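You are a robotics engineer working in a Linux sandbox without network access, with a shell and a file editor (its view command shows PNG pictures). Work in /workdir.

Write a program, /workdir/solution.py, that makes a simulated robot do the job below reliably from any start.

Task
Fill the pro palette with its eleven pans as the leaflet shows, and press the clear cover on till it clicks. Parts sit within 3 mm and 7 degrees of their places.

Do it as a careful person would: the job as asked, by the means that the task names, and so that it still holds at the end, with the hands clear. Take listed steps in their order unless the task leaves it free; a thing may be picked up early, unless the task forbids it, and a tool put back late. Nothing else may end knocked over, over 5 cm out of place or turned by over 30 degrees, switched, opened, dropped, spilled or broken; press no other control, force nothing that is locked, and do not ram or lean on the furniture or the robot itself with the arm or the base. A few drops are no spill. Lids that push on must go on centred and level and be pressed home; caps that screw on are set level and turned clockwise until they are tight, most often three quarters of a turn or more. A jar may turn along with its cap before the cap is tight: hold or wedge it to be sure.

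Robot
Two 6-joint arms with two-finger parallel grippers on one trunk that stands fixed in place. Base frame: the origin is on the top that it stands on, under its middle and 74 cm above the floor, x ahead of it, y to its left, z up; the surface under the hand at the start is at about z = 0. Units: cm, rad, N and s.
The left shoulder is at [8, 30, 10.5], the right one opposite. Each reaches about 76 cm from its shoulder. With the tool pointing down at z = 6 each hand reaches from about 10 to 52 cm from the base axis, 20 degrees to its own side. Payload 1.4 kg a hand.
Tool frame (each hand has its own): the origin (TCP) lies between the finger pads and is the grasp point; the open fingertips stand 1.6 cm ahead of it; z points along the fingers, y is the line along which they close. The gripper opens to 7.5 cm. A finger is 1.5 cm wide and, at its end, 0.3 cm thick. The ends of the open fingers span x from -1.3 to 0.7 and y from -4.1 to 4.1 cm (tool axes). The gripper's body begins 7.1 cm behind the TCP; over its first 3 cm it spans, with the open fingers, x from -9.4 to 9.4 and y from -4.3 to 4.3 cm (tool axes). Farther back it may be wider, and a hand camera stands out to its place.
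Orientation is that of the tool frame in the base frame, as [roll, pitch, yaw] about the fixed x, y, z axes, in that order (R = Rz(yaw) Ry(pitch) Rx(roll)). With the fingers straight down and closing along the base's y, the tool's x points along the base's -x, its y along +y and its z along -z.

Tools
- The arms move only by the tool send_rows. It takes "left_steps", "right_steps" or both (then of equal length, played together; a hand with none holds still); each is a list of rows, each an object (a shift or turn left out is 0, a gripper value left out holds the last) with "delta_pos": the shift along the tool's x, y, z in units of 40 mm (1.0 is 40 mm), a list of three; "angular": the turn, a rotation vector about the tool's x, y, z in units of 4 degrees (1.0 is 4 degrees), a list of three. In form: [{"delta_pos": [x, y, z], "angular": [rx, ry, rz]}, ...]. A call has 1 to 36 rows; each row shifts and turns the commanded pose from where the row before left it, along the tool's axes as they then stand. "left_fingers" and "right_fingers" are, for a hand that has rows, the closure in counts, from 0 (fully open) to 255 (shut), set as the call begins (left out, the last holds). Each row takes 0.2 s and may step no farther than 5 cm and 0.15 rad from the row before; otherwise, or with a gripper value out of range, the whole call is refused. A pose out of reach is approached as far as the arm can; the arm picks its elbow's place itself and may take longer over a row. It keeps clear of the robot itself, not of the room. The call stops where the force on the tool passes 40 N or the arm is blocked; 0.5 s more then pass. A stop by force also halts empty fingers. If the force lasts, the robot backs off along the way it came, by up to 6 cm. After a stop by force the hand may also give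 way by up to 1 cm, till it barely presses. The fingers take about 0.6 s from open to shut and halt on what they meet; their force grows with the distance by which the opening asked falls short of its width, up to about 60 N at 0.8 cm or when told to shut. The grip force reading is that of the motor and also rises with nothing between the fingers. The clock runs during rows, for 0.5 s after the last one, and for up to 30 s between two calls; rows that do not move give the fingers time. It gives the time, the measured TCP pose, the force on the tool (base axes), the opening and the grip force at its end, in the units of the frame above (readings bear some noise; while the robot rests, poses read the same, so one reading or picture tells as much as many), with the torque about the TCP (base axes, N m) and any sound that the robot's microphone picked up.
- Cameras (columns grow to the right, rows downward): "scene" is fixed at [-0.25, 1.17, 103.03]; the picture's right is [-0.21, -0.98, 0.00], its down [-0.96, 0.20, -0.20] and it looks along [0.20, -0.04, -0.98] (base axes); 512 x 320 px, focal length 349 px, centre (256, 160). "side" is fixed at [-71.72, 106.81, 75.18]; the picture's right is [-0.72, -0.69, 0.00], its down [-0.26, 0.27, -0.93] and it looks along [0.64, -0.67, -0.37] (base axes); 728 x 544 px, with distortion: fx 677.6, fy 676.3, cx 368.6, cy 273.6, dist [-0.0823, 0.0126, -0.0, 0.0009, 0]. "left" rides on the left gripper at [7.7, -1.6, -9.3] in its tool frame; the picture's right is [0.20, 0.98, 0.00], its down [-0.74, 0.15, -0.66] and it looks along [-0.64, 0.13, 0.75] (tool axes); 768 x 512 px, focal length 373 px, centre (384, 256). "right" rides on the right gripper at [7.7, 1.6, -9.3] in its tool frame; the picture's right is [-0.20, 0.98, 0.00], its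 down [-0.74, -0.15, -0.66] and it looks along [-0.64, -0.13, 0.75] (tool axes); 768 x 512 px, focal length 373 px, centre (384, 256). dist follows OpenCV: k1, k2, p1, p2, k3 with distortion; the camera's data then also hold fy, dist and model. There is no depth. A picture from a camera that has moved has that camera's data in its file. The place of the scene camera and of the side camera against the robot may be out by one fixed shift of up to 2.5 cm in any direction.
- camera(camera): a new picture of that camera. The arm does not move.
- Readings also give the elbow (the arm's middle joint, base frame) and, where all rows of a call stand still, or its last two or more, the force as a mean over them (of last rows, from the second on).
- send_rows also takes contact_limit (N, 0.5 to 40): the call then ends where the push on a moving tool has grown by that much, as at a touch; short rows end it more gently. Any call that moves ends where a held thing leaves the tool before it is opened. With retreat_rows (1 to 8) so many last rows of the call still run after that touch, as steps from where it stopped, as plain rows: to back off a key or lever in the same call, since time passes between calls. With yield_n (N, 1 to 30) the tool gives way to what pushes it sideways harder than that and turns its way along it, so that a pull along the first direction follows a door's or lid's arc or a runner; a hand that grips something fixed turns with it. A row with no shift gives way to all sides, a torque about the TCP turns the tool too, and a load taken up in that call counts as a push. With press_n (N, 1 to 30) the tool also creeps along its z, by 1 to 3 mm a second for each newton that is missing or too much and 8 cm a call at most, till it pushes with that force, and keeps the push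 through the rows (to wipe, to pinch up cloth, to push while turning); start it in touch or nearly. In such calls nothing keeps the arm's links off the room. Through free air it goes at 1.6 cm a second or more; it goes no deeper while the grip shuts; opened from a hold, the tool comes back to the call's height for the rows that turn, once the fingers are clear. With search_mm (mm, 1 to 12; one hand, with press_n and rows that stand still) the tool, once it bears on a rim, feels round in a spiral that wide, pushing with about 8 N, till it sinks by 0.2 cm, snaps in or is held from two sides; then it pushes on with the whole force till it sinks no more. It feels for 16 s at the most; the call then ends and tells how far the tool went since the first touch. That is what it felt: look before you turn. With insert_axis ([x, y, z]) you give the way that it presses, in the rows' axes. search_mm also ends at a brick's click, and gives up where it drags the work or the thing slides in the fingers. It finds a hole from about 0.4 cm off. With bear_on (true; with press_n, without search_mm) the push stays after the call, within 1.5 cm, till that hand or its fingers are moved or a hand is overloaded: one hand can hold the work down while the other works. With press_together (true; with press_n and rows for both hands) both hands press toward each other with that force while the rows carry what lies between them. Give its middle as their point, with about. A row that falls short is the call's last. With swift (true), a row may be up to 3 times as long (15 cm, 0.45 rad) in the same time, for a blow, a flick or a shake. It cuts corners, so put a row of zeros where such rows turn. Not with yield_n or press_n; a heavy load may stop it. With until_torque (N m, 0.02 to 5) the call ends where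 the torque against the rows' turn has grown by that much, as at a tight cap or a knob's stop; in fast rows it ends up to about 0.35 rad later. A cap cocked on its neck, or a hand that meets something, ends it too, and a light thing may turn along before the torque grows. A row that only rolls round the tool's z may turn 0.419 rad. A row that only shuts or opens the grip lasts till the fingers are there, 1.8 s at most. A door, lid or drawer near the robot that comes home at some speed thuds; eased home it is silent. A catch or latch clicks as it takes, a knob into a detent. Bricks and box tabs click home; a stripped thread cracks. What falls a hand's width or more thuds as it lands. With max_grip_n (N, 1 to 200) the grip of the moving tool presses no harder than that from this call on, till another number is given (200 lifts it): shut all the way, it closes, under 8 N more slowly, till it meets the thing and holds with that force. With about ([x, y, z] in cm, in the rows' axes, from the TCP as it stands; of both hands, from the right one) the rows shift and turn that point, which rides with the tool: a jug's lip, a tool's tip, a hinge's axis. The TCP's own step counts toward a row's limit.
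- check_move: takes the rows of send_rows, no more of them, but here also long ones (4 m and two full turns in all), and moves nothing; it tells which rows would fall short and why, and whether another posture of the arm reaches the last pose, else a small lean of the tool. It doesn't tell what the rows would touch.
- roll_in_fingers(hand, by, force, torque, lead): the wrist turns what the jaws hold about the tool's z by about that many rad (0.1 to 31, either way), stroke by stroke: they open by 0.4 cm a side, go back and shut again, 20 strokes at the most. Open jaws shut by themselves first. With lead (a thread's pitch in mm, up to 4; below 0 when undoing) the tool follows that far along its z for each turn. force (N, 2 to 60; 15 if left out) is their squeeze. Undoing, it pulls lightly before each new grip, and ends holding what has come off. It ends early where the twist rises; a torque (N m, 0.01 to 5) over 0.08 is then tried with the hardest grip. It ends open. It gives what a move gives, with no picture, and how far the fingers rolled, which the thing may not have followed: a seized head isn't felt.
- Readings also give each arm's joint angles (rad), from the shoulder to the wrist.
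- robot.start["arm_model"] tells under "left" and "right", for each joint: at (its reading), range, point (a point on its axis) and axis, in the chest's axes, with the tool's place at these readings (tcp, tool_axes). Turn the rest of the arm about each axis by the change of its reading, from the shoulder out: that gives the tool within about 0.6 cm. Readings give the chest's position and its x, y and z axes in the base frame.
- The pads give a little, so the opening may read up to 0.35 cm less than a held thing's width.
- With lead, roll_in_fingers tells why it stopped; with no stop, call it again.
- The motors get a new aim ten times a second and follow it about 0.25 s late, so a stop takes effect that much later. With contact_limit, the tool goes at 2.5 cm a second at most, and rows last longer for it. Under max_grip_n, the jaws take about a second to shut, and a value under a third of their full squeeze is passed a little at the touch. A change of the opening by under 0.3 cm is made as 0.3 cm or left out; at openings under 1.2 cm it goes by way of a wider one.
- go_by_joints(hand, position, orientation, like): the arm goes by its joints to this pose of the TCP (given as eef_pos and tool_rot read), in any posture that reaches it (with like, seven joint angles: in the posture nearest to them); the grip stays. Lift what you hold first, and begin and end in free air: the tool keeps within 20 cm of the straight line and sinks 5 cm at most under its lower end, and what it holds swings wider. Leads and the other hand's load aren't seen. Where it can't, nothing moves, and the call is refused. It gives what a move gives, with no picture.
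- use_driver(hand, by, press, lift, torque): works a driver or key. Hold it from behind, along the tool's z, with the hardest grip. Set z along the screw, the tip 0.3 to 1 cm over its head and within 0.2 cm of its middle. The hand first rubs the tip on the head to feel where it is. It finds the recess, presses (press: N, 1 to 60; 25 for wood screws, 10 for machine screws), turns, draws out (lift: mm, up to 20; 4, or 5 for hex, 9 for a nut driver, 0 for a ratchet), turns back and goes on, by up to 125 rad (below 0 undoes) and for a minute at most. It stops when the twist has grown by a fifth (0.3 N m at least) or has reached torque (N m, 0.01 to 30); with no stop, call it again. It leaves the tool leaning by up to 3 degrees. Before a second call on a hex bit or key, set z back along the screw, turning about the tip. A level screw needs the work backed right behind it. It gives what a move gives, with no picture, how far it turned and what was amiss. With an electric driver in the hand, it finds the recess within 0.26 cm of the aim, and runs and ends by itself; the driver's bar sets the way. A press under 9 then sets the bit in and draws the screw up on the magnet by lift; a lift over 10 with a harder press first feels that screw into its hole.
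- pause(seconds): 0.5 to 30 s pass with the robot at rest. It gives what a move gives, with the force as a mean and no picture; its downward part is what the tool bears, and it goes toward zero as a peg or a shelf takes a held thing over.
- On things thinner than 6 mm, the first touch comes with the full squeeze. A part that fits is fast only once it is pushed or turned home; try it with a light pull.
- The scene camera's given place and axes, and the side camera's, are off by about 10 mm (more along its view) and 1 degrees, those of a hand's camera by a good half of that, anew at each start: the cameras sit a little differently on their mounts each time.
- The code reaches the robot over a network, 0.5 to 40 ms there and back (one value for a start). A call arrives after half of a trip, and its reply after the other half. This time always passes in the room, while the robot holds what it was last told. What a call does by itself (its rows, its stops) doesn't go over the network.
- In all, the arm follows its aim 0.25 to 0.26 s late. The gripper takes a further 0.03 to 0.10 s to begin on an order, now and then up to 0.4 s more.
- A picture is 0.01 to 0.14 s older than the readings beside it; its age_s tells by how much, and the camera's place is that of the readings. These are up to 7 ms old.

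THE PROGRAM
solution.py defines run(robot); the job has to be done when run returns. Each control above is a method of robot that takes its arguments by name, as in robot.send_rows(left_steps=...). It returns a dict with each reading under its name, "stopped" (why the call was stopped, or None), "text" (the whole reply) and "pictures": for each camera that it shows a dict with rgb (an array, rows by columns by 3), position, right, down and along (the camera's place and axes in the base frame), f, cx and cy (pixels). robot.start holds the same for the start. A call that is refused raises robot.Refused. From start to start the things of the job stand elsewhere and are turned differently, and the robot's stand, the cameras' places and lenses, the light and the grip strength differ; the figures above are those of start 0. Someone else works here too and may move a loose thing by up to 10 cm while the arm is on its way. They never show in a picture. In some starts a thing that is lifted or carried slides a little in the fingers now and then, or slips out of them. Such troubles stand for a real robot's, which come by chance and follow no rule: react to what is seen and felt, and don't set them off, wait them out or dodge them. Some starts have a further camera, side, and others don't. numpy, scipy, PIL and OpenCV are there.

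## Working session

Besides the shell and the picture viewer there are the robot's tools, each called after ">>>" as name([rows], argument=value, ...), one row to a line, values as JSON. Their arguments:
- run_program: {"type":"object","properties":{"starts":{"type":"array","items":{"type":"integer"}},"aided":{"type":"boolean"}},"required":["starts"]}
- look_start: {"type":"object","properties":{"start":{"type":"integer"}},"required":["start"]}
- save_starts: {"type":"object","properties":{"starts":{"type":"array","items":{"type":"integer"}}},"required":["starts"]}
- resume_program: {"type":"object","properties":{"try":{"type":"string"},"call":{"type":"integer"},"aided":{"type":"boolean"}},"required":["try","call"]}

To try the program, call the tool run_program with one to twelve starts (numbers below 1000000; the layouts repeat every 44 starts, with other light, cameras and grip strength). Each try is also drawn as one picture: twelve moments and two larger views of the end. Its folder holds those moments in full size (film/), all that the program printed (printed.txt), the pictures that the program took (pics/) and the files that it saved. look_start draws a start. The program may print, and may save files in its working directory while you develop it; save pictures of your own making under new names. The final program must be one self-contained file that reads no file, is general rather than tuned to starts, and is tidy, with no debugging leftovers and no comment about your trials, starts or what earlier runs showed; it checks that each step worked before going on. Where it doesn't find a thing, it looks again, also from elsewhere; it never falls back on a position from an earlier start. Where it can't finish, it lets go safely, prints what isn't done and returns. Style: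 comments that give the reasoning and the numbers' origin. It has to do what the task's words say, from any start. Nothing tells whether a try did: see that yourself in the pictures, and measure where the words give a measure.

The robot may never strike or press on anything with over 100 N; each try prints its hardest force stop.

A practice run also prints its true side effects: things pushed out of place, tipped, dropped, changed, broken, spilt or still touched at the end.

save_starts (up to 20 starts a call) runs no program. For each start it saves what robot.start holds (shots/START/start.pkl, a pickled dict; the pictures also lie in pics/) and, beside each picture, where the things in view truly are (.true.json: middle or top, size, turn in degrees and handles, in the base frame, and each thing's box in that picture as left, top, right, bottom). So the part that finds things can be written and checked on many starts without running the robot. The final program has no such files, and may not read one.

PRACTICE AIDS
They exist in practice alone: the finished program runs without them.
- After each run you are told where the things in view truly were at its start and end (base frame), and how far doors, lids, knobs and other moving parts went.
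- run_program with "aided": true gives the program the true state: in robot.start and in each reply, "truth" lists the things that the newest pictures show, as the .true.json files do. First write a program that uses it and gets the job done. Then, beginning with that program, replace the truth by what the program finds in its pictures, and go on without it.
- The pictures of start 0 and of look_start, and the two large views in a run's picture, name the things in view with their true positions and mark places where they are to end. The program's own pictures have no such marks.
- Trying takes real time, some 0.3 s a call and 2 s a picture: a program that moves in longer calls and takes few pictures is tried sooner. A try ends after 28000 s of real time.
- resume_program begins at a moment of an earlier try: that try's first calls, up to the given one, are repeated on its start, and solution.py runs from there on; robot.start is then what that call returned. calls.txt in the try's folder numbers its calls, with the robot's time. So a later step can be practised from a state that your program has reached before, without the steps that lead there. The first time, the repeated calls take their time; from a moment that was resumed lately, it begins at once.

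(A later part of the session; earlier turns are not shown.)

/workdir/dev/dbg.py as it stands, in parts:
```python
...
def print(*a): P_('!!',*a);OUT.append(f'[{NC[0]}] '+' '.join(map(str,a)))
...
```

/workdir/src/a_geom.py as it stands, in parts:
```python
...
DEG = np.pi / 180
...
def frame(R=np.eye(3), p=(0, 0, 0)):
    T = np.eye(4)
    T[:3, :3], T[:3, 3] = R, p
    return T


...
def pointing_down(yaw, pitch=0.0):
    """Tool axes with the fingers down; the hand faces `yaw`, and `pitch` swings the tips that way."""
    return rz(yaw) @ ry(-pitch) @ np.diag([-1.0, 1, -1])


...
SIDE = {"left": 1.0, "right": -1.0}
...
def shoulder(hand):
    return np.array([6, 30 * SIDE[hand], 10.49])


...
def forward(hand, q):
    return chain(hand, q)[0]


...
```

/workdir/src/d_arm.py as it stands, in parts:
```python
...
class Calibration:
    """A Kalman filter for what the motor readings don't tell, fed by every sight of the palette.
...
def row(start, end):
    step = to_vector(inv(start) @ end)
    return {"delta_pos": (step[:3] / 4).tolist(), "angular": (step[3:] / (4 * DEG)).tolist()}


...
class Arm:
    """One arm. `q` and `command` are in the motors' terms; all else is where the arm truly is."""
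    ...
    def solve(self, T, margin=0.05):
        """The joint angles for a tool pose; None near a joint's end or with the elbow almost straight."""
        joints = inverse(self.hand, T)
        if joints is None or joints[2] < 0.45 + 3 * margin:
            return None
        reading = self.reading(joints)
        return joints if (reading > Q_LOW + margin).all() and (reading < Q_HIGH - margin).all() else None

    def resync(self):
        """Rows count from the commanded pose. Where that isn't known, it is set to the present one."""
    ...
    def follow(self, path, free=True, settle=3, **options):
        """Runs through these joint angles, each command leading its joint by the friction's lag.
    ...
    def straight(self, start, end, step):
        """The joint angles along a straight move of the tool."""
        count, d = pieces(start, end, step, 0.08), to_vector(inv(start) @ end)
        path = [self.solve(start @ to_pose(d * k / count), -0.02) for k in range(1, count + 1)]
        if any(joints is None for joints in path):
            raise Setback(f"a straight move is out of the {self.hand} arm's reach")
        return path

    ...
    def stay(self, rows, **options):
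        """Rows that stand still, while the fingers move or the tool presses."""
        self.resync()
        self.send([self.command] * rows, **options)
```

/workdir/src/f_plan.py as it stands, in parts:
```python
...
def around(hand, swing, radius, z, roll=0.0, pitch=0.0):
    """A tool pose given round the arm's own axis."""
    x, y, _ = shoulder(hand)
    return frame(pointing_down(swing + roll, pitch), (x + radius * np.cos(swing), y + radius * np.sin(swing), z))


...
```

```bash
cd /workdir; sed -n 290,560p src/h_job*; cat dev/dbg.py dev/ed.py dev/build.py
```

```text
                onward = seat_cost(arm, kind, True)
                if cost + min(onward, RELAY_COST) < best[0]:
                    best = (cost + min(onward, RELAY_COST), (arm, grip, onward < RELAY_COST))
        return best[1]

    def make_room(self, part):
        """No grip is clear. Its place may be known too roughly, or a neighbour or the leaflet is too near."""
        self.find_again(part, closely=True)
        if self.choose_grip(part) is not None:
            return
        self.scene.leaflet_margin = 0.0  # the arm's balls still leave a few millimetres
        if self.choose_grip(part) is not None:
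            return
        apart = lambda other: distances(part.hull(), blocks_of(other)).min()
        for other in sorted((other for other in self.loose_parts() if other is not part and other.pose is not None), key=apart):
            if apart(other) < 6 and self.choose_grip(other) is not None:
                return self.put_down(self.pick(other)[0])
        raise Setback(f"the {part.name} can't be gripped where it lies")

    def pick(self, part):
        """Returns the arm that holds the part, lifted, and whether it is to seat it itself."""
        for _ in range(6):
            if part.doubt == np.inf:
                self.find_again(part)
            choice = self.choose_grip(part)
            if choice is None:
                self.make_room(part)
                continue
            arm, grip, direct = choice
            self.attempt = (part, arm, (part.pose @ inv(grip.hold))[:3, :3])
            self.travel(arm, self.above(arm, part, grip), grip.gap)
            expected, part.doubt = part.pose, np.inf
            self.scene.see_parts(self.look(arm), self.loose_parts())
            T, top = part.pose @ inv(grip.hold), self.above(arm, part, grip)
            if part.doubt < np.inf and pieces(expected, part.pose, 1.5, 0.25) == 1 and self.effort(arm, T, grip.gap, part, top, 0.06) < np.inf:
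                break
        else:
            raise Setback(f"no way to grip the {part.name} was found")
        off = lambda T: np.linalg.norm((arm.tool - T)[:3, 3])
        near = part.pose @ shift(z=2.0 if part.is_cover else 1.2) @ inv(grip.hold)
        for _ in range(3):  # just over it, till the fingers are sure to pass its sides
            arm.line(near, 1.0)
            if off(near) < 0.08 + (grip.gap - grip.width) / 8:
                break
        arm.line(T, 0.4, free=False)
        if 0.12 < off(T) < 0.5:
            arm.line(T + (T - arm.tool) * [0, 0, 0, 0.7], 0.4, free=False)
        if off(T) > 0.4:
            raise Setback(f"the fingers didn't get down beside the {part.name}")
        hold = inv(arm.tool) @ part.pose
        hold[1, 3] = 0  # the fingers centre it
        arm.stay(6, gap=0, max_grip_n=GRIP_FORCE)
        if not grip.width - 0.5 < arm.gap < grip.width + 0.25:
            raise Setback(f"the fingers missed the {part.name}")
        arm.take(part, hold)
        self.rise(arm)
        return arm, direct

    # ------------------------------------------------------------ putting down

    def release(self, arm):
        part = arm.let_go()
        arm.stay(3, gap=arm.width + 2 * (1.0 if part.is_cover else RELEASE))
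        self.rise(arm)

    def free_spots(self, part):
        """Places near the palette where the part would lie flat with room round it, the handiest first."""
        palette, size = self.calibration.palette, np.hypot(*part.half) if not part.is_round else part.half[0]
        local = np.c_[grid(span(30, 1.5), span(36, 1.5)), np.zeros(41 * 49)]
        inside = np.abs(local[:, :2] - [BOARD_MIDDLE, 0]) - BOARD_HALF
        spots = apply(level(palette), local)
        spots[:, 2] = np.where(inside.max(1) < 0, BOARD_TOP, 0) + part.height
        blocks = self.scene.tall_blocks() + self.scene.part_blocks(part) + self.scene.ground_blocks()[2:]
        room = np.minimum(distances(spots - [0, 0, 0.5], blocks).min(1) - 1, np.abs(inside.max(1))) - size
        return spots[room > 1], room[room > 1]

    def layings(self, arm, spot):
        """Tool poses that lay the held part on this spot: flat, or else so little tilted that it will tip flat."""
        pitch = np.arcsin(np.clip(arm.hold[0, 2], -1, 1))
        for lean in (0, np.clip(pitch / 2, -0.35, 0.35), np.clip(pitch, -0.7, 0.7)):
            hold = frame(ry(lean) @ arm.hold[:3, :3], arm.hold[:3, 3])
            T = min((frame(rz(yaw), spot) @ inv(hold) for yaw in np.arange(12) * np.pi / 6), key=lambda T: strain(arm, T))
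            yield shift(z=spot[2] - arm.held.height - self.lowest(arm, T, arm.hold, arm.held)) @ T, abs(lean)

    def put_down(self, arm):
        """Lays the held part where the arm nearest to the palette can take it with its fingers straight down."""
        part, seat = arm.held, self.scene.seat_of(arm.held)
        near = min(self.arms, key=lambda arm: radius_of(arm.hand, seat))
        for _ in range(3):
            spots, room = self.free_spots(part)
            reach = lambda arm: np.linalg.norm(spots[:, :2] - shoulder(arm.hand)[:2], axis=1)
            cost = (2 * (np.maximum(np.abs(reach(near) - 30) - 6, 0) / 6) ** 2 + (np.maximum(reach(arm) - 38, 0) / 6) ** 2
                    + np.linalg.norm(spots - seat[:3, 3], axis=1) / 20 + np.maximum(3 - room, 0))
            best = (np.inf, None, None)
            for i in np.argsort(cost)[:150]:
                if cost[i] >= best[0] - 1.5:
                    break
                for T, lean in self.layings(arm, spots[i]):
                    total = cost[i] + 20 * lean + 0.3 * self.effort(
                        arm, T, arm.width + 2 * RELEASE + 0.6, part, self.lifted(arm, T, arm.hold, part))
                    best = min(best, (total, spots[i], T), key=lambda option: option[0])
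                    if total < np.inf:
                        break
            _, spot, T = best
            if T is None:
                raise Setback(f"there is no room to put the {part.name} down")
            pose = T @ arm.hold
            self.travel(arm, self.lifted(arm, T, arm.hold, part))
            self.scene.see_parts(self.look(arm), self.loose_parts())
            if pieces(pose, T @ arm.hold, 0.6, 0.12) == 1 and (np.linalg.norm(self.free_spots(part)[0] - spot, axis=1) < 1.2).any():
                break
        T = shift(z=spot[2] - part.height - self.lowest(arm, T, arm.hold, part)) @ T
        arm.line(shift(z=0.8) @ T, 1.0)
        arm.line(shift(z=-0.25) @ T, 0.3, free=False)  # a little past it, to be sure of the touch
        self.release(arm)
        part.note(level(shift(z=spot[2] - part.pose[2, 3]) @ part.pose), 1.0)

    # ------------------------------------------------------------ seating

    def seat(self, arm):
        """Lowers the held part into its seat. Returns False if this hold doesn't allow it."""
        part, scene = arm.held, self.scene
        effort, turn = self.best_seating(arm, part, arm.hold, arm.width)
        if effort == np.inf:
            return False
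        aim = lambda height: scene.seat_of(part) @ shift(z=height) @ frame(rz(turn)) @ inv(arm.hold)
        misfit = lambda: scene.misfit(part, arm.tool @ arm.hold)
        self.travel(arm, self.lifted(arm, aim(0), arm.hold, part))
        if not self.look(arm).shows_hold or self.effort(arm, aim(0.3), arm.width + 2 * RELEASE, part, aim(3)) == np.inf:
            return False
        for _ in range(5):
            self.enter(arm, aim)
            if misfit()[1] > 0.15 or part.is_cover:
                self.look(arm)
            aside, above = misfit()[:2]
            if above < 0.38 and aside < 0.25:
                if not part.is_cover or self.press_home(arm):
                    self.release(arm)
                    return True
            elif abs(above - SEAT_DEPTH) < 0.35 and not part.is_cover:
                # It stands on the rim, so its height is known: that corrects its distance from the camera, 10 cm up.
                arm.stretch *= 1 + 0.6 * (above - SEAT_DEPTH + 0.04) / 10
            arm.line(aim(SEAT_DEPTH + 0.9), 0.4)
        raise Setback(f"the {part.name} didn't go into its seat")

    def enter(self, arm, aim):
        """Hovers 3 mm over the seat's rim, lines up, and dips in. The rim's chamfer catches about 1 mm."""
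        foot = lambda: apply(arm.hold, [0, 0, -arm.held.height])
        entry = lambda: apply(aim(SEAT_DEPTH - 0.05), foot())

        def hover(height):
            joints = inverse(arm.hand, aim(SEAT_DEPTH - 0.05))
            return forward(arm.hand, arm.dipped(joints, foot(), entry()[2] + 0.05 + height))

        arm.follow(arm.straight(arm.tool, aim(SEAT_DEPTH + 0.9), 0.9) + arm.straight(aim(SEAT_DEPTH + 0.9), hover(0.35), 0.25))
        self.look(arm)
        for _ in range(3):
            off = inv(hover(0.3) @ arm.hold) @ arm.tool @ arm.hold
            if abs(off[2, 3]) < 0.17 and np.hypot(*off[:2, 3]) < 0.2 and np.linalg.norm(to_vector(off)[3:]) < 0.02 / np.hypot(*arm.held.half) + 0.005:
                break
            arm.line(hover(0.3), 0.25, settle=2)
        arm.trim(foot(), entry())
        dip = [arm.dipped(arm.joints, foot(), entry()[2] + z) for z in (0.15, 0, -0.15, -0.25, -0.25)]
        arm.clicked = False
        arm.follow(dip + arm.straight(forward(arm.hand, dip[-1]), aim(-0.15), 0.2), free=False)
        self.calibration.loosen_palette(0.03)

    def press_home(self, arm):
        """Presses the cover ever harder till it clicks; catches take up to about 25 N."""
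        for force in (15, 22, 30, 30):
            if arm.clicked:
                break
            arm.stay(8, press_n=force, insert_axis=(-arm.hold[:3, 2]).tolist())
        arm.resync()
        return arm.clicked

    # ------------------------------------------------------------ one part, and all of them

    def recover(self):
        """After a setback: nothing in the fingers, and the hands up."""
        for arm in self.arms:
            for _ in range(4):
                try:
                    if self.lowest(arm, arm.tool, arm.hold, arm.held) < TRAVEL_HEIGHT - 0.5:
                        if arm.held is None:
                            arm.stay(3, gap=arm.gap + 0.8)
                        self.rise(arm)
                    if arm.held is not None:
                        self.look(arm)
                        self.put_down(arm)
                    break
                except Setback as why:
                    print("Setback:", why)

    def install(self, part):
        for _ in range(8):
            self.attempt, self.scene.leaflet_margin = None, LEAFLET_MARGIN
            if any(arm.held is not None for arm in self.arms):
                raise Setback("a part can't be put down")
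            try:
                arm, direct = self.pick(part)
                if direct and self.seat(arm):
                    view = self.look(arm)
                    part.seated = self.scene.is_home(view, part)
                    if part.seated:
                        return
                    self.scene.see_parts(view, [part])
                    raise Setback(f"the {part.name} doesn't sit right")
                self.put_down(arm)
            except Setback as why:
                print("Setback:", why)
                if self.attempt is not None:
                    self.tried.append(self.attempt)
                self.recover()

    def inspect(self):
        """Looks the palette over once more; a pan that two views show out of its seat is done again."""
        doubtful = np.array([pan.seated for pan in self.scene.pans])
        used = []
        for _ in range(3):
            if doubtful.any():
                view = self.look_from_best(lambda arm, T, camera, mask: doubtful @ self.palette_sight(camera, mask)
                                           * (1 - np.linalg.norm((camera - self.calibration.palette)[:3, 3]) / 60)
                                           * all(np.linalg.norm((camera - earlier)[:3, 3]) > 5 for earlier in used))
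                if view is not None:
                    used.append(view.camera)
                    doubtful &= [not self.scene.is_home(view, pan) for pan in self.scene.pans]
        for pan in itertools.compress(self.scene.pans, doubtful):
            pan.seated, pan.doubt = False, np.inf

    def do(self):
        self.get_bearings()
        for _ in range(3):
            for pan in self.scene.pans:
                if not pan.seated:
                    self.install(pan)
            self.inspect()
            if all(pan.seated for pan in self.scene.pans):
                self.install(self.scene.cover)
                return


def run(robot):
    job = Job(robot)
    try:
        job.do()
    except Setback as why:
        print("Giving up:", why)
        job.recover()
    for arm in job.arms:
        try:
            job.park(arm)
        except Setback as why:
            print("Not at rest:", why)
    missing = [part.name for part in job.scene.parts if not part.seated]
    print("Not in place: " + ", ".join(missing) if missing else "The palette is filled and its cover has clicked on.")
# ---- development wrapper
import pickle,time,os,json
np.set_printoptions(precision=2,suppress=True,linewidth=170)
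LOG=[];TRUTH={};NC=[0];T0=time.process_time()
DF=open('dbg.txt','a');OUT=[];_print=print
def P_(*a): _print(f'[{NC[0]}]',*a,file=DF,flush=True)
def print(*a): P_('!!',*a);OUT.append(f'[{NC[0]}] '+' '.join(map(str,a)))
class Spy:
    def __init__(s,r): s.r=r;s.start=r.start;s.Refused=r.Refused;s.tr(r.start)
    def tr(s,r):
        for t in r.get('truth',[]) or []: TRUTH[t['name']]=t
    def __getattr__(s,n):
        f=getattr(s.r,n)
        def g(**k):
            r=f(**k);NC[0]+=1;s.tr(r)
            x=[l for l in r['text'].split('\n') if not l.startswith(('left_','right_','chest','clock','left joints','right joints','elbow','picture'))]
            if n!='camera' and (r['stopped'] or 'heard' in r['text'] or 'reach' in r['text'] or 'press_n' in k): P_('   ',n,{a:b for a,b in k.items() if 'steps' not in a and 'axis' not in a},r['stopped'],' | '.join(x)[:330])
            return r
        return g
def _wrap(cls,name,after):
    f=getattr(cls,name)
    def g(s,*a,**k):
        r=f(s,*a,**k);after(s,r,*a,**k);return r
    setattr(cls,name,g)
def _look(s,arm,afresh=False,_f=Job.look):
    before=arm.tool;LAST.clear();n=len(LOG)
    try: v=_f(s,arm,afresh)
    finally:
        LOG[-1].update(hold=arm.hold,held=arm.held and arm.held.name,cal=pickle.dumps(s.calibration.__dict__ if len(LOG)<30 else {k:v for k,v in s.calibration.__dict__.items() if k!='P'}),seated=[p.seated for p in s.scene.pans],truth=dict(TRUTH),leaflet=s.scene.leaflet)
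        pickle.dump(LOG[-1],open('log.pkl','ab'))
    d=to_vector(inv(before)@arm.tool);m=''
    if arm.held is not None:
        a,z,t,y=s.scene.misfit(arm.held,arm.tool@arm.hold);m=f'held {LAST.get("hold","")} aside {a:.2f} up {z:.2f} tilt {t/DEG:.1f} turn {y/DEG:.1f}'
    P_(f'look {n} {arm.hand[0]}',arm.tool[:3,3].round(1),LAST.get('pal',''),f'corr {np.linalg.norm(d[:3]):.2f} {np.linalg.norm(d[3:])/DEG:.1f}' if v.shows_palette else '-',m)
    return v
LAST={}
Job.look=_look
_wrap(View,'__init__',lambda s,r,arm,rgb:LOG.append(dict(hand=arm.hand,q=arm.q,slack=arm.slack,gap=arm.gap,call=NC[0])))
_wrap(Calibration,'surprise',lambda s,r,h,q,sl,fit:LAST.update(pal=f'pal {fit.match:.2f}/{fit.seen} s{r:.1f}'))
def _hold(s,arm,view,_f=Job.see_hold):
    h=arm.hold;r=_f(s,arm,view);d=to_vector(inv(h)@arm.hold);LAST['hold']=f'd {np.linalg.norm(d[:3]):.2f} {np.linalg.norm(d[3:])/DEG:.1f} depth {TIP-arm.hold[2,3]:.2f}'+('' if r else ' NOT SEEN');return r
Job.see_hold=_hold
_wrap(Job,'choose_grip',lambda s,r,p:P_('no grip',p.name,p.pose[:3,3]) if r is None else P_(f'grip {p.name} at',p.pose[:3,3].round(1),f'tilt {tilt_of(p.pose)/DEG:.0f}',r[0].hand,f'pitch {r[1].pitch/DEG:.0f} gap {r[1].gap:.1f} cost {r[1].cost:.1f}','direct' if r[2] else 'relay',f'cpu {time.process_time()-T0:.0f}'))
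def _home(s,view,part,_f=Scene.is_home,_m=Scene.misfit):
    got=[]
    Scene.misfit=lambda s,p,T:(got.append(_m(s,p,T)),got[-1])[1]
    r=_f(s,view,part);Scene.misfit=_m;a,z,t,y=got[-1];P_(f'   home {part.name} {r} {a:.2f} {z:.2f} {t/DEG:.1f} {y/DEG:.1f}');return r
Scene.is_home=_home
def _bear(s,r):
    tr=TRUTH;P_('palette',to_vector(s.calibration.palette)[[0,1,5]],tr.get('pro palette',{}).get('centre'),'leaflet',s.scene.leaflet is not None and to_vector(s.scene.leaflet)[[0,1,5]],tr.get('palette leaflet',{}).get('centre'),tr.get('palette leaflet',{}).get('yaw'),f'cpu {time.process_time()-T0:.0f}')
    o=[]
    for p in s.scene.parts:
        t=tr.get('palette cover' if p.is_cover else p.name)
        o.append(p.name[:4]+(' NONE' if p.pose is None else ' ?' if not t else f' {np.linalg.norm(p.pose[:2,3]-t["centre"][:2]):.1f}'+(f' t{tilt_of(p.pose)/DEG:.0f}/{t["tilt"]:.0f}' if t["tilt"] or tilt_of(p.pose)>.03 else '')))
    P_('; '.join(o))
    if STOP_AFTER_SURVEY: raise Setback('survey only')
_wrap(Job,'get_bearings',_bear)
def _line(s,T,*a,_f=Arm.line,**k):
    _f(s,T,*a,**k)
    if VERBOSE: d=(s.tool-T)[:3,3]*10;P_('      line miss mm',d.round(1),(to_vector(inv(T)@s.tool)[3:]/DEG).round(1),'' if k.get('free',True) else 'contact')
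Arm.line=_line
def _trim(s,point,target,_f=Arm.trim):
    n=NC[0];_f(s,point,target);j=s.dipped(s.joints,point,target[2]);P_(f'      trim {NC[0]-n} miss mm',((apply(forward(s.hand,j),point)-target)[:2]*10).round(1),f'height {apply(s.tool,point)[2]-target[2]-.05:.2f}')
Arm.trim=_trim
def _enter(s,r,arm,aim):
    a,z,t,y=s.scene.misfit(arm.held,arm.tool@arm.hold);t_=TRUTH.get(arm.held.name,{}).get('centre');P_(f'      entered {arm.held.name} aside {a:.2f} up {z:.2f} stretch {arm.stretch:.3f}')
_wrap(Job,'enter',_enter)
def _follow(s,path,free=True,settle=3,_f=Arm.follow,**k):
    q0=s.q;_f(s,path,free,settle,**k)
    pickle.dump(dict(call=NC[0],hand=s.hand,q0=q0,q=s.q,command=s.command,goal=s.reading(path[-1]),path=np.array(path[-4:]),free=free,lag=s.lag.copy(),held=s.held is not None,slack=s.slack),open('lag.pkl','ab'))
Arm.follow=_follow
_run=run
def run(robot):
    try: _run(Spy(robot))
    finally: print(f'cpu {time.process_time()-T0:.0f} pictures {len(LOG)}');_print('\n'.join(o[:110] for o in (OUT if len(OUT)<7 else OUT[:4]+OUT[-2:])))
STOP_AFTER_SURVEY=False;VERBOSE=False
def sub(f,a,b):
    f='/workdir/'+(f if '/' in f else 'src/'+{'a':'a_geom','b':'b_things','c':'c_vision','d':'d_arm','e':'e_find','f':'f_plan','g':'g_scene','h':'h_job'}[f]+'.py')
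    s=open(f).read();assert s.count(a)==1,(f,a,s.count(a));open(f,'w').write(s.replace(a,b))
def between(f,a,b,new):
    f='/workdir/'+(f if '/' in f else 'src/'+{'a':'a_geom','b':'b_things','c':'c_vision','d':'d_arm','e':'e_find','f':'f_plan','g':'g_scene','h':'h_job'}[f]+'.py')
    s=open(f).read();assert s.count(a)==1,(f,a,s.count(a));i=s.index(a);k=s.index(b,i) if b else len(s);open(f,'w').write(s[:i]+new+s[k:])
import sys,glob
def src(upto='z'): return ''.join(open(f).read() for f in sorted(glob.glob('/workdir/src/*.py')) if f.split('/')[-1][0]<=upto)
if __name__=='__main__':
    s=src(sys.argv[2] if len(sys.argv)>2 else 'z')
    if len(sys.argv)>1 and sys.argv[1]!='-': s+='\n\n'+open(sys.argv[1]).read()
    open('/workdir/solution.py','w').write(s);print(len(s.split('\n')),'lines')
```

```bash
cd /workdir/dev; cat e7.py; cat common.py; cat t10.py; cat st.py; ls; cat ../runs/013_start0/printed.txt | head -40
```

```text
import pickle,re
def run(robot):
    cal=Calibration();a=Arm(robot,'right',cal);a.resync();h='right';out=[]
    def pose(sw,r,z,roll,pitch=0): return frame(pointing_down((sw+roll)*DEG,pitch*DEG),(6+r*np.cos(sw*DEG),-30+r*np.sin(sw*DEG),z))
    def probe(tag,P):
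        P=[forward(h,a.command)]+P
        r=robot.check_move(right_steps=[row(x,y) for x,y in zip(P,P[1:])]);t=r['text'];out.append((tag,P[1:],t));print(tag,t[:260].replace('\n',' | '))
    for z in (3,8,13):
        for roll in (0,45,90,-45,-90):
            probe(('in',z,roll),[pose(0,28,z,roll)]+[pose(0,r,z,roll) for r in range(26,3,-1)])
    for pitch in (-15,-30):
        probe(('inp',3,pitch),[pose(0,28,3,0)]+[pose(0,r,3,0,pitch) for r in range(26,3,-1)])
    for r in (20,26,30,36,42):
        for roll in (0,-90,90):
            probe(('post',r,roll),[pose(0,r,4,0),pose(40,r,4,roll)]+[pose(s,r,4,roll) for s in range(44,110,2)])
    pickle.dump(out,open('probe.pkl','wb'))
import os,json,pickle,numpy as np
def load(s): return pickle.load(open(f'/workdir/shots/{s}/start.pkl','rb'))
def truth(s):
    T={}
    for c in ['scene','right','left','side']:
        try:
            for t in json.load(open(f'/workdir/shots/{s}/pics/000_{c}.true.json'))['things']: T[t['name']]=t
        except FileNotFoundError: pass
    return T
import cv2
def mont(ims,n,path,scale=1,lab=True):
    ims=[np.ascontiguousarray(i) for i in ims]
    if scale!=1: ims=[cv2.resize(i,None,fx=scale,fy=scale,interpolation=cv2.INTER_AREA if scale<1 else cv2.INTER_CUBIC) for i in ims]
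    H=max(i.shape[0] for i in ims);W=max(i.shape[1] for i in ims)
    ims=[np.pad(i,((0,H-i.shape[0]),(0,W-i.shape[1]),(0,0))) for i in ims]
    if lab:
        for k,i in enumerate(ims): cv2.putText(i,str(k if lab is True else lab[k]),(5,20),0,0.6,(255,0,0),2)
    ims+=[ims[0]*0]*(-len(ims)%n)
    cv2.imwrite(path,np.vstack([np.hstack(ims[i:i+n]) for i in range(0,len(ims),n)])[:,:,::-1])
def runlog(n):
    import glob
    return pickle.load(open(glob.glob(f'/workdir/runs/{n:03d}_*/log.pkl')[0],'rb'))
def runlog2(n,start=None):
    import glob
    f=open(glob.glob(f'/workdir/runs/{n:03d}_start{"*" if start is None else start}/log.pkl')[0],'rb');L=[None,None]
    d=os.path.dirname(f.name);P=sorted((p for p in glob.glob(d+'/pics/*.png') if not os.path.basename(p).startswith('000')),key=lambda p:int(os.path.basename(p).split('_')[0]))
    while True:
        try: L.append(pickle.load(f));L[-1]['file']=P[len(L)-3] if len(L)-3<len(P) else None
        except EOFError: return L
def rgb_of(e): return cv2.imread(e['file'])[:,:,::-1].copy()
# offline planning test on true layouts
from build import src
from common import *
import types,time,sys
exec(src());np.set_printoptions(precision=2,suppress=True,linewidth=170)
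def setup(s):
    d=load(s);tr=truth(s);rob=types.SimpleNamespace(start=d);j=Job(rob)
    for h in SIDE: j.calibration.mounts[h]=nominal_mount(h)
    pal=tr['pro palette']['centre'] if 'pro palette' in tr else [26.6,19.5,0]
    j.calibration.place_palette(shift(*pal))
    lf=tr.get('palette leaflet',dict(yaw=-90,centre=[59,19.5,0]));j.scene.leaflet=frame(rz((lf['yaw']+90)*DEG),lf['centre'][:2]+[0])@shift(-9.9)
    for p in j.scene.parts:
        t=tr.get('palette cover' if p.is_cover else p.name)
        if t: p.note(frame(rz((t['yaw']+90)*DEG),np.array(t['centre'])+[0,0,.3 if p.is_cover else .7]),.5)
    for a in j.arms: a.q=inverse(a.hand,j.rest_pose(a));j.parked.add(a)
    return j
if __name__=='__main__':
  n=nr=0
  for s in range(int(sys.argv[1]),int(sys.argv[2])):
    j=setup(s);o=[];t=time.time()
    for p in j.scene.parts:
        if p.pose is None: o.append('?');p.seated=True;continue
        try:
            a,g,d=j.choose_grip(p) or 1/0;n+=1;nr+=not d;o.append(f"{a.hand[0]}{g.pitch/DEG:.0f}{'' if d else 'R'}{'n' if g.gap-g.width<1 else ''}{'s' if g.gap-g.width<.6 else ''}")
        except ZeroDivisionError: o.append(f'FAIL {p.name} {p.pose[:3,3]}')
        p.seated=True
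    print(s,j.calibration.palette[:2,3],' '.join(o),'%.1f'%(time.time()-t))
  print(n,nr)
import glob,re,sys,collections,numpy as np
E=collections.defaultdict(list);H=collections.defaultdict(list);D=collections.defaultdict(list)
for n in sys.argv[1:]:
  for f in sorted(glob.glob(f'/workdir/runs/{int(n):03d}_start*/dbg.txt')):
    cnt=0;first=True
    for l in open(f):
        if ' grip ' in l and ' at [' in l: cnt=0;first=True;name=re.search(r'grip (.*) at',l)[1]
        m=re.search(r'depth (\S+)',l)
        if m and first: D[name].append(float(m[1]));first=False
        if 'entered' in l: cnt+=1
        m=re.search(r'home (.*) (True|False) (\S+) (\S+) (\S+)',l)
        if m and cnt: E[m[1]].append(cnt);H[m[1]].append([float(x) for x in m.groups()[2:]]);cnt=0
for k in E: h=np.array(H[k]);print(f'{k:18s}',''.join(map(str,E[k])),'up med %.2f sd %.2f'%(np.median(h[:,1]),h[:,1].std()),'aside %.2f tilt %.1f'%(np.median(h[:,0]),np.median(h[:,2])),'depth %.2f sd %.2f'%(np.mean(D[k]),np.std(D[k])))
a.png
b.png
ba1.pkl
ba1.py
ba2.pkl
ba2.py
build.py
c.png
common.py
dbg.py
e.py
e1.py
e2.py
e3.py
e4.py
e5.py
e6.py
e7.py
e8.py
ed.py
fing.pkl
fing.py
fing2.py
kf.py
kin.py
lag.py
lib0.py
m0.png
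m1.png
m2.png
m3.png
mont.py
mounts.pkl
pf.py
pr.sh
q.py
rl.py
st.py
t1.py
t10.py
t11.py
t12.py
t13.py
t14.py
t15.py
t16.py
t17.py
t2.py
t3.py
t4.py
t5.py
t6.py
t7.py
t8.py
t9.py
v1.py
v2.py
v3.py
vis0.py
x_common.py
('in', 3, 0) right hand would fall short: row 13, 14, 15, 16, 17, 18, 19, 20, 21, 22, 23, 24 (row 13: the arm would meet the robot's body; short by 1.0 cm and 0.0 rad; no clear posture reaches the last pose from here)
('in', 3, 45) right hand would fall short: row 17, 18, 19, 20, 21, 22, 23, 24 (row 17: the arm would meet the robot's body; short by 0.8 cm and 0.0 rad; no clear posture reaches the last pose from here)
('in', 3, 90) right hand would fall short: row 16, 17, 18, 19, 20, 21, 22, 23, 24 (row 16: the arm would meet the robot's body; short by 1.0 cm and 0.0 rad; no clear posture reaches the last pose from here)
('in', 3, -45) right hand would fall short: row 19, 20, 21, 22, 23, 24 (row 19: the arm would meet the robot's body; short by 1.3 cm and 0.0 rad; no clear posture reaches the last pose from here)
('in', 3, -90) right hand would fall short: row 16, 17, 18, 19, 20, 21, 22, 23, 24 (row 16: the arm would meet the robot's body; short by 1.2 cm and 0.0 rad; no clear posture reaches the last pose from here)
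('in', 8, 0) right hand would fall short: row 16, 17, 18, 19, 20, 21, 22, 23, 24 (row 16: the arm would meet the robot's body; short by 0.6 cm and 0.0 rad; no clear posture reaches the last pose from here)
('in', 8, 45) right hand would fall short: row 18, 19, 20, 21, 22, 23, 24 (row 18: the arm would meet the robot's body; short by 0.4 cm and 0.0 rad; no clear posture reaches the last pose from here)
('in', 8, 90) right hand would fall short: row 17, 18, 19, 20, 21, 22, 23, 24 (row 17: the arm would meet the robot's body; short by 1.1 cm and 0.0 rad; no clear posture reaches the last pose from here)
('in', 8, -45) right hand would fall short: row 19, 20, 21, 22, 23, 24 (row 19: the arm would meet the robot's body; short by 1.2 cm and 0.0 rad; no clear posture reaches the last pose from here)
('in', 8, -90) right hand would fall short: row 17, 18, 19, 20, 21, 22, 23, 24 (row 17: the arm would meet the robot's body; short by 1.2 cm and 0.0 rad; no clear posture reaches the last pose from here)
('in', 13, 0) right hand would fall short: row 22, 23, 24 (row 22: joint 4 at its end (1 is at the shoulder); short by 1.0 cm and 0.0 rad; no clear posture reaches the last pose from here)
('in', 13, 45) right hand would fall short: row 19, 20, 21, 22, 23, 24 (row 19: the arm would meet the robot's body; short by 0.8 cm and 0.0 rad; no clear posture reaches the last pose from here)
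('in', 13, 90) right hand would fall short: row 18, 19, 20, 21, 22, 23, 24 (row 18: joint 4 at its end (1 is at the shoulder); short by 0.6 cm and 0.0 rad; no clear posture reaches the last pose from here)
('in', 13, -45) right hand would fall short: row 19, 20, 21, 22, 23, 24 (row 19: the arm would meet the robot's body; short by 0.8 cm and 0.0 rad; no clear posture reaches the last pose from here)
('in', 13, -90) right hand would fall short: row 18, 19, 20, 21, 22, 23, 24 (row 18: joint 4 at its end (1 is at the shoulder); short by 0.9 cm and 0.0 rad; no clear posture reaches the last pose from here)
('inp', 3, -15) right hand would fall short: row 16, 17, 18, 19, 20, 21, 22, 23, 24 (row 16: the arm would meet the robot's body; short by 1.1 cm and 0.0 rad; no clear posture reaches the last pose from here)
('inp', 3, -30) right hand would fall short: row 19, 20, 21, 22, 23, 24 (row 19: the arm would meet the robot's body; short by 1.0 cm and 0.0 rad; no clear posture reaches the last pose from here)
('post', 20, 0) right hand would fall short: row 23, 24, 25, 26, 27, 28, 29, 30, 31, 32, 33, 34, 35 (row 23: the arm would meet the robot's body; short by 0.3 cm and 0.017 rad; no clear posture reaches the last pose from here; it does with the tool turned by [0.244, 0.087, 0.
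('post', 20, -90) every row is in reach
('post', 20, 90) right hand would fall short: row 21, 22, 23, 24, 25, 26, 27, 28, 29, 30, 31, 32, 33, 34, 35 (row 21: the arm would meet the robot's body; short by 0.3 cm and 0.017 rad; another posture of the arm reaches the last pose)
('post', 26, 0) right hand would fall short: row 23, 24, 25, 26, 27, 28, 29, 30, 31, 32, 33, 34, 35 (row 23: the arm would meet the robot's body; short by 0.8 cm and 0.035 rad; no clear posture reaches the last pose from here)
('post', 26, -90) right hand would fall short: row 23, 24, 25, 26, 27, 28, 29, 30, 31, 32, 33, 34, 35 (row 23: the arm would meet the robot's body; short by 0.9 cm and 0.035 rad; no clear posture reaches the last pose from here)
('post', 26, 90) right hand would fall short: row 21, 22, 23, 24, 25, 26, 27, 28, 29, 30, 31, 32, 33, 34, 35 (row 21: the arm would meet the robot's body; short by 0.9 cm and 0.035 rad; no clear posture reaches the last pose from here)
('post', 30, 0) right hand would fall short: row 23, 24, 25, 26, 27, 28, 29, 30, 31, 32, 33, 34, 35 (row 23: the arm would meet the robot's body; short by 0.9 cm and 0.035 rad; no clear posture reaches the last pose from here)
('post', 30, -90) right hand would fall short: row 24, 25, 26, 27, 28, 29, 30, 31, 32, 33, 34, 35 (row 24: the arm would meet the robot's body; short by 0.8 cm and 0.035 rad; no clear posture reaches the last pose from here)
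('post', 30, 90) right hand would fall short: row 22, 23, 24, 25, 26, 27, 28, 29, 30, 31, 32, 33, 34, 35 (row 22: the arm would meet the robot's body; short by 1.2 cm and 0.035 rad; no clear posture reaches the last pose from here)
('post', 36, 0) right hand would fall short: row 27, 28, 29, 30, 31, 32, 33, 34, 35 (row 27: the arm would meet the robot's body; short by 0.8 cm and 0.017 rad; no clear posture reaches the last pose from here)
('post', 36, -90) right hand would fall short: row 27, 28, 29, 30, 31, 32, 33, 34, 35 (row 27: the arm would meet the robot's body; short by 1.1 cm and 0.035 rad; no clear posture reaches the last pose from here)
('post', 36, 90) right hand would fall short: row 21, 22, 23, 24, 25, 26, 27, 28, 29, 30, 31, 32, 33, 34, 35 (row 21: the arm would meet the robot's body; short by 1.1 cm and 0.035 rad; no clear posture reaches the last pose from here)
('post', 42, 0) right hand would fall short: row 30, 31, 32, 33, 34, 35 (row 30: the arm would meet the robot's body; short by 1.2 cm and 0.035 rad; no clear posture reaches the last pose from here)
('post', 42, -90) every row is in reach
('post', 42, 90) right hand would fall short: row 31, 32, 33, 34, 35 (row 31: the arm would meet the robot's body; short by 0.6 cm and 0.017 rad; no clear posture reaches the last pose from here; it does with the tool turned by [-0.157, 0.506, 0.0] rad about the base axes)
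```

```bash
cd /workdir/runs; grep -n "body\|no clear\|grip purple" 018_start40/dbg.txt | cut -c1-420 | head -40; for s in 4 6 37; do echo == $s; grep -n "body\|no clear" 018_start$s/dbg.txt | cut -c1-300| head; done
```

```text
121:[305] grip purple shadow pan at [ 1.2 18.5  1.5] tilt 0 left pitch 0 gap 4.4 cost 0.0 direct cpu 33
122:[306]     send_rows {'left_fingers': 105} stopped in row 27 (left hand): the arm was blocked (arm near the robot's body); the commanded pose is now the measured one stops so far: 1 | stopped in row 27 (left hand): the arm was blocked (arm near the robot's body); the commanded pose is now the measured one
123:[306] !! Setback: the left arm stopped: stopped in row 27 (left hand): the arm was blocked (arm near the robot's body); the commanded pose is now the measured one
124:[306] grip purple shadow pan at [ 1.2 18.5  1.5] tilt 0 left pitch 0 gap 3.6 cost 0.5 direct cpu 34
125:[307]     send_rows {'left_fingers': 133} None left hand out of reach, approached as far as the arm can: row 6 (row 6: the arm would meet the robot's body; short by 0.3 cm and 0.052 rad) | stops so far: 1
127:[307] grip purple shadow pan at [ 1.2 18.5  1.5] tilt 0 left pitch 0 gap 3.3 cost 2.0 direct cpu 35
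128:[307] !! Setback: there is no clear way for the left arm
129:[307] grip purple shadow pan at [ 1.2 18.5  1.5] tilt 0 left pitch 0 gap 3.3 cost 2.0 direct cpu 36
130:[307] !! Setback: there is no clear way for the left arm
131:[307] grip purple shadow pan at [ 1.2 18.5  1.5] tilt 0 left pitch 0 gap 3.3 cost 2.0 direct cpu 37
132:[309]     send_rows {'left_fingers': 143} None left hand out of reach, approached as far as the arm can: row 2 (row 2: the arm would meet the robot's body; short by 0.2 cm and 0.087 rad) | stops so far: 1
134:[309] grip purple shadow pan at [ 1.2 18.5  1.5] tilt 0 left pitch -15 gap 4.4 cost 0.6 direct cpu 38
135:[311]     send_rows {'left_fingers': 105} None left hand out of reach, approached as far as the arm can: row 4 (row 4: the arm would meet the robot's body; short by 0.3 cm and 0.07 rad) | stops so far: 1
137:[311] grip purple shadow pan at [ 1.2 18.5  1.5] tilt 0 left pitch 15 gap 4.4 cost 0.6 direct cpu 38
138:[313]     send_rows {'left_fingers': 105} None left hand out of reach, approached as far as the arm can: row 1 (row 1: the arm would meet the robot's body; short by 0.3 cm and 0.105 rad) | stops so far: 1
140:[313] grip purple shadow pan at [ 1.2 18.5  1.5] tilt 0 left pitch 8 gap 4.4 cost 0.2 direct cpu 39
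141:[316]     send_rows {'left_fingers': 105} None left hand out of reach, approached as far as the arm can: row 2 (row 2: the arm would meet the robot's body; short by 0.4 cm and 0.087 rad) | stops so far: 1
223:[464] grip purple shadow pan at [ 1.2 18.5  1.5] tilt 0 left pitch -15 gap 4.4 cost 0.6 direct cpu 48
224:[465] !! Setback: there is no clear way for the left arm
225:[465] grip purple shadow pan at [ 1.2 18.5  1.5] tilt 0 left pitch -15 gap 3.6 cost 1.1 direct cpu 51
226:[466]     send_rows {'left_fingers': 133} None left hand out of reach, approached as far as the arm can: row 14 (row 14: the arm would meet the robot's body; short by 2.0 cm and 0.035 rad) | stops so far: 1
228:[466] grip purple shadow pan at [ 1.2 18.5  1.5] tilt 0 left pitch 15 gap 4.4 cost 0.6 direct cpu 52
229:[468]     send_rows {'left_fingers': 105} None left hand out of reach, approached as far as the arm can: row 32 (row 32: the arm would meet the robot's body; short by 1.1 cm and 0.052 rad) | stops so far: 1
231:[468] grip purple shadow pan at [ 1.2 18.5  1.5] tilt 0 left pitch -15 gap 4.4 cost 0.6 direct cpu 53
232:[470]     send_rows {'left_fingers': 105} None left hand out of reach, approached as far as the arm can: row 4 (row 4: the arm would meet the robot's body; short by 0.4 cm and 0.035 rad) | stops so far: 1
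234:[470] grip purple shadow pan at [ 1.2 18.5  1.5] tilt 0 left pitch 15 gap 4.4 cost 0.6 direct cpu 54
235:[472]     send_rows {'left_fingers': 105} None left hand out of reach, approached as far as the arm can: row 35 (row 35: the arm would meet the robot's body; short by 0.2 cm and 0.07 rad) | stops so far: 1
237:[472] grip purple shadow pan at [ 1.2 18.5  1.5] tilt 0 left pitch 0 gap 4.4 cost 0.0 direct cpu 55
238:[474]     send_rows {'left_fingers': 105} None left hand out of reach, approached as far as the arm can: row 5 (row 5: the arm would meet the robot's body; short by 0.2 cm and 0.07 rad) | stops so far: 1
240:[474] grip purple shadow pan at [ 1.2 18.5  1.5] tilt 0 left pitch 15 gap 4.4 cost 0.6 direct cpu 56
241:[475]     send_rows {'left_fingers': 105} None left hand out of reach, approached as far as the arm can: row 1 (row 1: the arm would meet the robot's body; short by 0.6 cm and 0.087 rad) | stops so far: 1
243:[475] grip purple shadow pan at [ 1.2 18.5  1.5] tilt 0 left pitch -15 gap 4.4 cost 0.6 direct cpu 57
244:[476]     send_rows {'left_fingers': 105} None left hand out of reach, approached as far as the arm can: row 1 (row 1: the arm would meet the robot's body; short by 0.8 cm and 0.105 rad) | stops so far: 1
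270:[481] grip purple shadow pan at [ 1.2 18.5  1.5] tilt 0 left pitch 0 gap 3.6 cost 0.5 direct cpu 59
271:[483]     send_rows {'left_fingers': 133} None left hand out of reach, approached as far as the arm can: row 17 (row 17: the arm would meet the robot's body; short by 1.5 cm and 0.035 rad) | stops so far: 1
273:[483] grip purple shadow pan at [ 1.2 18.5  1.5] tilt 0 left pitch 0 gap 3.3 cost 2.0 direct cpu 60
274:[483] !! Setback: there is no clear way for the left arm
275:[483] grip purple shadow pan at [ 1.2 18.5  1.5] tilt 0 right pitch 22 gap 4.4 cost 1.2 direct cpu 63
276:[485] !! Setback: there is no clear way for the right arm
277:[485] grip purple shadow pan at [ 1.2 18.5  1.5] tilt 0 left pitch 0 gap 3.3 cost 2.0 direct cpu 65
== 4
76:[184] !! Setback: there is no clear way for the right arm
79:[190]     send_rows {} None right hand out of reach, approached as far as the arm can: row 1 (row 1: the arm would meet the robot's body; short by 0.9 cm and 0.035 rad)
81:[193]     send_rows {} stopped in row 3 (right hand): the arm was blocked (arm near the robot's body); the commanded pose is now the measured one stops so far: 1 | stopped in row 3 (right hand): the arm was blocked (arm near the robot's body); the commanded pose is now the measured one
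82:[193] !! Setback: the right arm stopped: stopped in row 3 (right hand): the arm was blocked (arm near the robot's body); the commanded pose is now the measured one
83:[195]     send_rows {} None right hand out of reach, approached as far as the arm can: row 1 (row 1: the arm would meet the robot's body; short by 0.9 cm and 0.017 rad) | stops so far: 1
87:[203]     send_rows {} None left hand out of reach, approached as far as the arm can: row 1 (row 1: the arm would meet the robot's body; short by 0.9 cm and 0.0 rad) | stops so far: 1
== 6
88:[229] !! Setback: there is no clear way for the right arm
90:[229] !! Setback: there is no clear way for the right arm
== 37
116:[294] !! Setback: there is no clear way for the right arm
118:[294] !! Setback: there is no clear way for the right arm
121:[297]     send_rows {} None right hand out of reach, approached as far as the arm can: row 1 (row 1: the arm would meet the robot's body; short by 1.1 cm and 0.0 rad)
124:[300] !! Setback: there is no clear way for the right arm
126:[300] !! Setback: there is no clear way for the right arm
129:[303]     send_rows {} None right hand out of reach, approached as far as the arm can: row 3 (row 3: the arm would meet the robot's body; short by 0.6 cm and 0.0 rad)
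131:[305]     send_rows {} None right hand out of reach, approached as far as the arm can: row 1 (row 1: the arm would meet the robot's body; short by 0.9 cm and 0.017 rad)
134:[307] !! Setback: there is no clear way for the right arm
```

```bash
cd /workdir/dev; cat > e9.py <<'E'
import pickle,re,time
def run(robot):
    cal=Calibration();rng=np.random.default_rng(1);f=open('probe.pkl','wb');t0=time.time();n=0
    arms={h:Arm(robot,h,cal) for h in SIDE}
    for h,a in arms.items(): a.partner=arms['left' if h=='right' else 'right']
    for h,a in arms.items():
        a.resync();a.follow(a.straight(a.tool,around(h,0,23,13),2.5))
    for h,gap,count in (('right',4.2,900),('right',0,150),('right',7.5,150),('left',4.2,300)):
        a=arms[h];a.stay(4,gap=gap);s=SIDE[h];k=0
        while k<count:
            z=rng.choice([rng.uniform(1,4),rng.uniform(4,14)]);pitch=rng.choice([0,rng.uniform(-30,45)])*DEG;roll=rng.uniform(-115,115)*DEG
            if rng.random()<0.45:
                sw=-s*rng.uniform(-60,135)*DEG;P=[around(h,sw,r,z,roll,pitch) for r in np.arange(22,6,-0.5)];kind='base'
                via=[around(h,sw/2,22,max(z,8),roll/2,pitch/2)]
            else:
                b=rng.uniform(-125,125)*DEG;d=np.array([np.cos(b),np.sin(b),0]);kind='post'
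                end=d*3+[0,0,z];v=end[:2]+d[:2]*5-shoulder(h)[:2];sw=np.arctan2(v[1],v[0])
                P=[frame(pointing_down(sw+roll,pitch),end+d*t) for t in np.arange(16,0,-0.5)]
                v=P[0][:2,3]-shoulder(h)[:2];s0=np.arctan2(v[1],v[0]);r0=np.linalg.norm(v)
                if b*s>0 and abs(b)>70*DEG: via=[around(h,-s*60*DEG,19,max(z,8),roll,pitch/2),around(h,s0,19,max(z,8),roll,pitch/2)]
                else: via=[around(h,s0/2,min(r0,40),max(z,8),roll/2,pitch/2)]
            P=via+P
            if any(a.solve(T,0.01) is None for T in P[:len(via)+8]): continue
            Q=[forward(h,a.command)]+P
            try: t=robot.check_move(**{h+'_steps':[row(x,y) for x,y in zip(Q,Q[1:])]})['text']
            except robot.Refused as e: t='REFUSED '+str(e)
            pickle.dump((h,gap,kind,len(via),np.array(P),t),f);f.flush();k+=1
    print('done',time.time()-t0)
E
python build.py e9.py d
```

```text
749 lines
```

>>> run_program(starts=[0], aided=true)

```text
start 0: the program crashed; ended at 1 s after 1 calls; force stops 0; side effects: none; picture: runs/019_start0/film.png
truly, at the start (base frame, cm): face powder pan middle [42.9, -3.7, 1.5], turned 77.0 degrees; contour pan middle [30.9, -3.7, 1.5], turned 144.0 degrees; highlighter pan middle [38.2, -20.9, 1.5], turned -17.0 degrees; red lip pan middle [15.5, 11.1, 0.7], turned -119.0 degrees; pink lip pan middle [44.6, -31.3, 1.5], turned -70.0 degrees; orange lip pan middle [23.5, -0.8, 1.5], turned -67.0 degrees; teal shadow pan middle [36.6, 16.5, 0.7], turned 113.0 degrees; purple shadow pan middle [55.7, 4.2, 0.7], turned -41.0 degrees; green shadow pan middle [21.3, 5.7, 1.5], turned 70.0 degrees; blue shadow pan middle [27.4, 13.9, 0.7], turned 90.0 degrees; yellow shadow pan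 middle [39.7, -14.9, 1.5], turned 11.0 degrees; palette cover middle [27.7, -45.2, 2.5], turned -136.0 degrees; beige work board middle [31.6, -20.5, 0.7], turned -90.0 degrees; pro palette middle [26.6, -20.5, 1.8], turned -90.0 degrees; palette leaflet middle [59.2, -23.4, 13.3], turned -93.0 degrees; guide ring middle [34.6, 22.8, -32.2], turned -90.0 degrees
truly, at the end (base frame, cm): face powder pan middle [42.9, -3.7, 1.5], turned 77.0 degrees; contour pan middle [30.9, -3.7, 1.5], turned 144.0 degrees; highlighter pan middle [38.2, -20.9, 1.5], turned -17.0 degrees; red lip pan middle [15.5, 11.1, 0.7], turned -119.0 degrees; pink lip pan middle [44.6, -31.3, 1.5], turned -70.0 degrees; orange lip pan middle [23.5, -0.8, 1.5], turned -67.0 degrees; teal shadow pan middle [36.6, 16.5, 0.7], turned 113.0 degrees; purple shadow pan middle [55.7, 4.2, 0.7], turned -41.0 degrees; green shadow pan middle [21.3, 5.7, 1.5], turned 70.0 degrees; blue shadow pan middle [27.4, 13.9, 0.7], turned 90.0 degrees; yellow shadow pan middle [39.7, -14.9, 1.5], turned 11.0 degrees; palette cover middle [27.7, -45.2, 2.5], turned -136.0 degrees; beige work board middle [31.6, -20.5, 0.7], turned -90.0 degrees; pro palette middle [26.6, -20.5, 1.8], turned -90.0 degrees; palette leaflet middle [59.2, -23.4, 13.3], turned -93.0 degrees; guide ring middle [34.6, 22.8, -32.2], turned -90.0 degrees
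Traceback (most recent call last):
  File "solution.py", line 727, in run
    a.resync();a.follow(a.straight(a.tool,around(h,0,23,13),2.5))
                                          ^^^^^^
NameError: name 'around' is not defined. Did you mean: 'round'?
```

```bash
cd /workdir/dev; python build.py e9.py f
```

```text
1148 lines
```

>>> run_program(starts=[0], aided=true)

```text
start 0: the program ran to its end; ended at 47 s after 1508 calls; force stops 0; side effects: none; picture: runs/020_start0/film.png
truly, at the start (base frame, cm): face powder pan middle [42.9, -3.7, 1.5], turned 77.0 degrees; contour pan middle [30.9, -3.7, 1.5], turned 144.0 degrees; highlighter pan middle [38.2, -20.9, 1.5], turned -17.0 degrees; red lip pan middle [15.5, 11.1, 0.7], turned -119.0 degrees; pink lip pan middle [44.6, -31.3, 1.5], turned -70.0 degrees; orange lip pan middle [23.5, -0.8, 1.5], turned -67.0 degrees; teal shadow pan middle [36.6, 16.5, 0.7], turned 113.0 degrees; purple shadow pan middle [55.7, 4.2, 0.7], turned -41.0 degrees; green shadow pan middle [21.3, 5.7, 1.5], turned 70.0 degrees; blue shadow pan middle [27.4, 13.9, 0.7], turned 90.0 degrees; yellow shadow pan middle [39.7, -14.9, 1.5], turned 11.0 degrees; palette cover middle [27.7, -45.2, 2.5], turned -136.0 degrees; beige work board middle [31.6, -20.5, 0.7], turned -90.0 degrees; pro palette middle [26.6, -20.5, 1.8], turned -90.0 degrees; palette leaflet middle [59.2, -23.4, 13.3], turned -93.0 degrees; guide ring middle [34.6, 22.8, -32.2], turned -90.0 degrees
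truly, at the end (base frame, cm): face powder pan middle [42.9, -3.7, 1.5], turned 77.0 degrees; contour pan middle [30.9, -3.7, 1.5], turned 144.0 degrees; highlighter pan middle [38.2, -20.9, 1.5], turned -17.0 degrees; red lip pan middle [15.5, 11.1, 0.7], turned -119.0 degrees; pink lip pan middle [44.6, -31.3, 1.5], turned -70.0 degrees; orange lip pan middle [23.5, -0.8, 1.5], turned -67.0 degrees; teal shadow pan middle [36.6, 16.5, 0.7], turned 113.0 degrees; purple shadow pan middle [55.7, 4.2, 0.7], turned -41.0 degrees; green shadow pan middle [21.3, 5.7, 1.5], turned 70.0 degrees; blue shadow pan middle [27.4, 13.9, 0.7], turned 90.0 degrees; yellow shadow pan middle [39.7, -14.9, 1.5], turned 11.0 degrees; palette cover middle [27.7, -45.2, 2.5], turned -136.0 degrees; pro palette middle [26.6, -20.5, 1.8], turned -90.0 degrees; beige work board middle [31.6, -20.5, 0.7], turned -90.0 degrees; palette leaflet middle [59.2, -23.4, 13.3], turned -93.0 degrees
done 357.2715275287628
```

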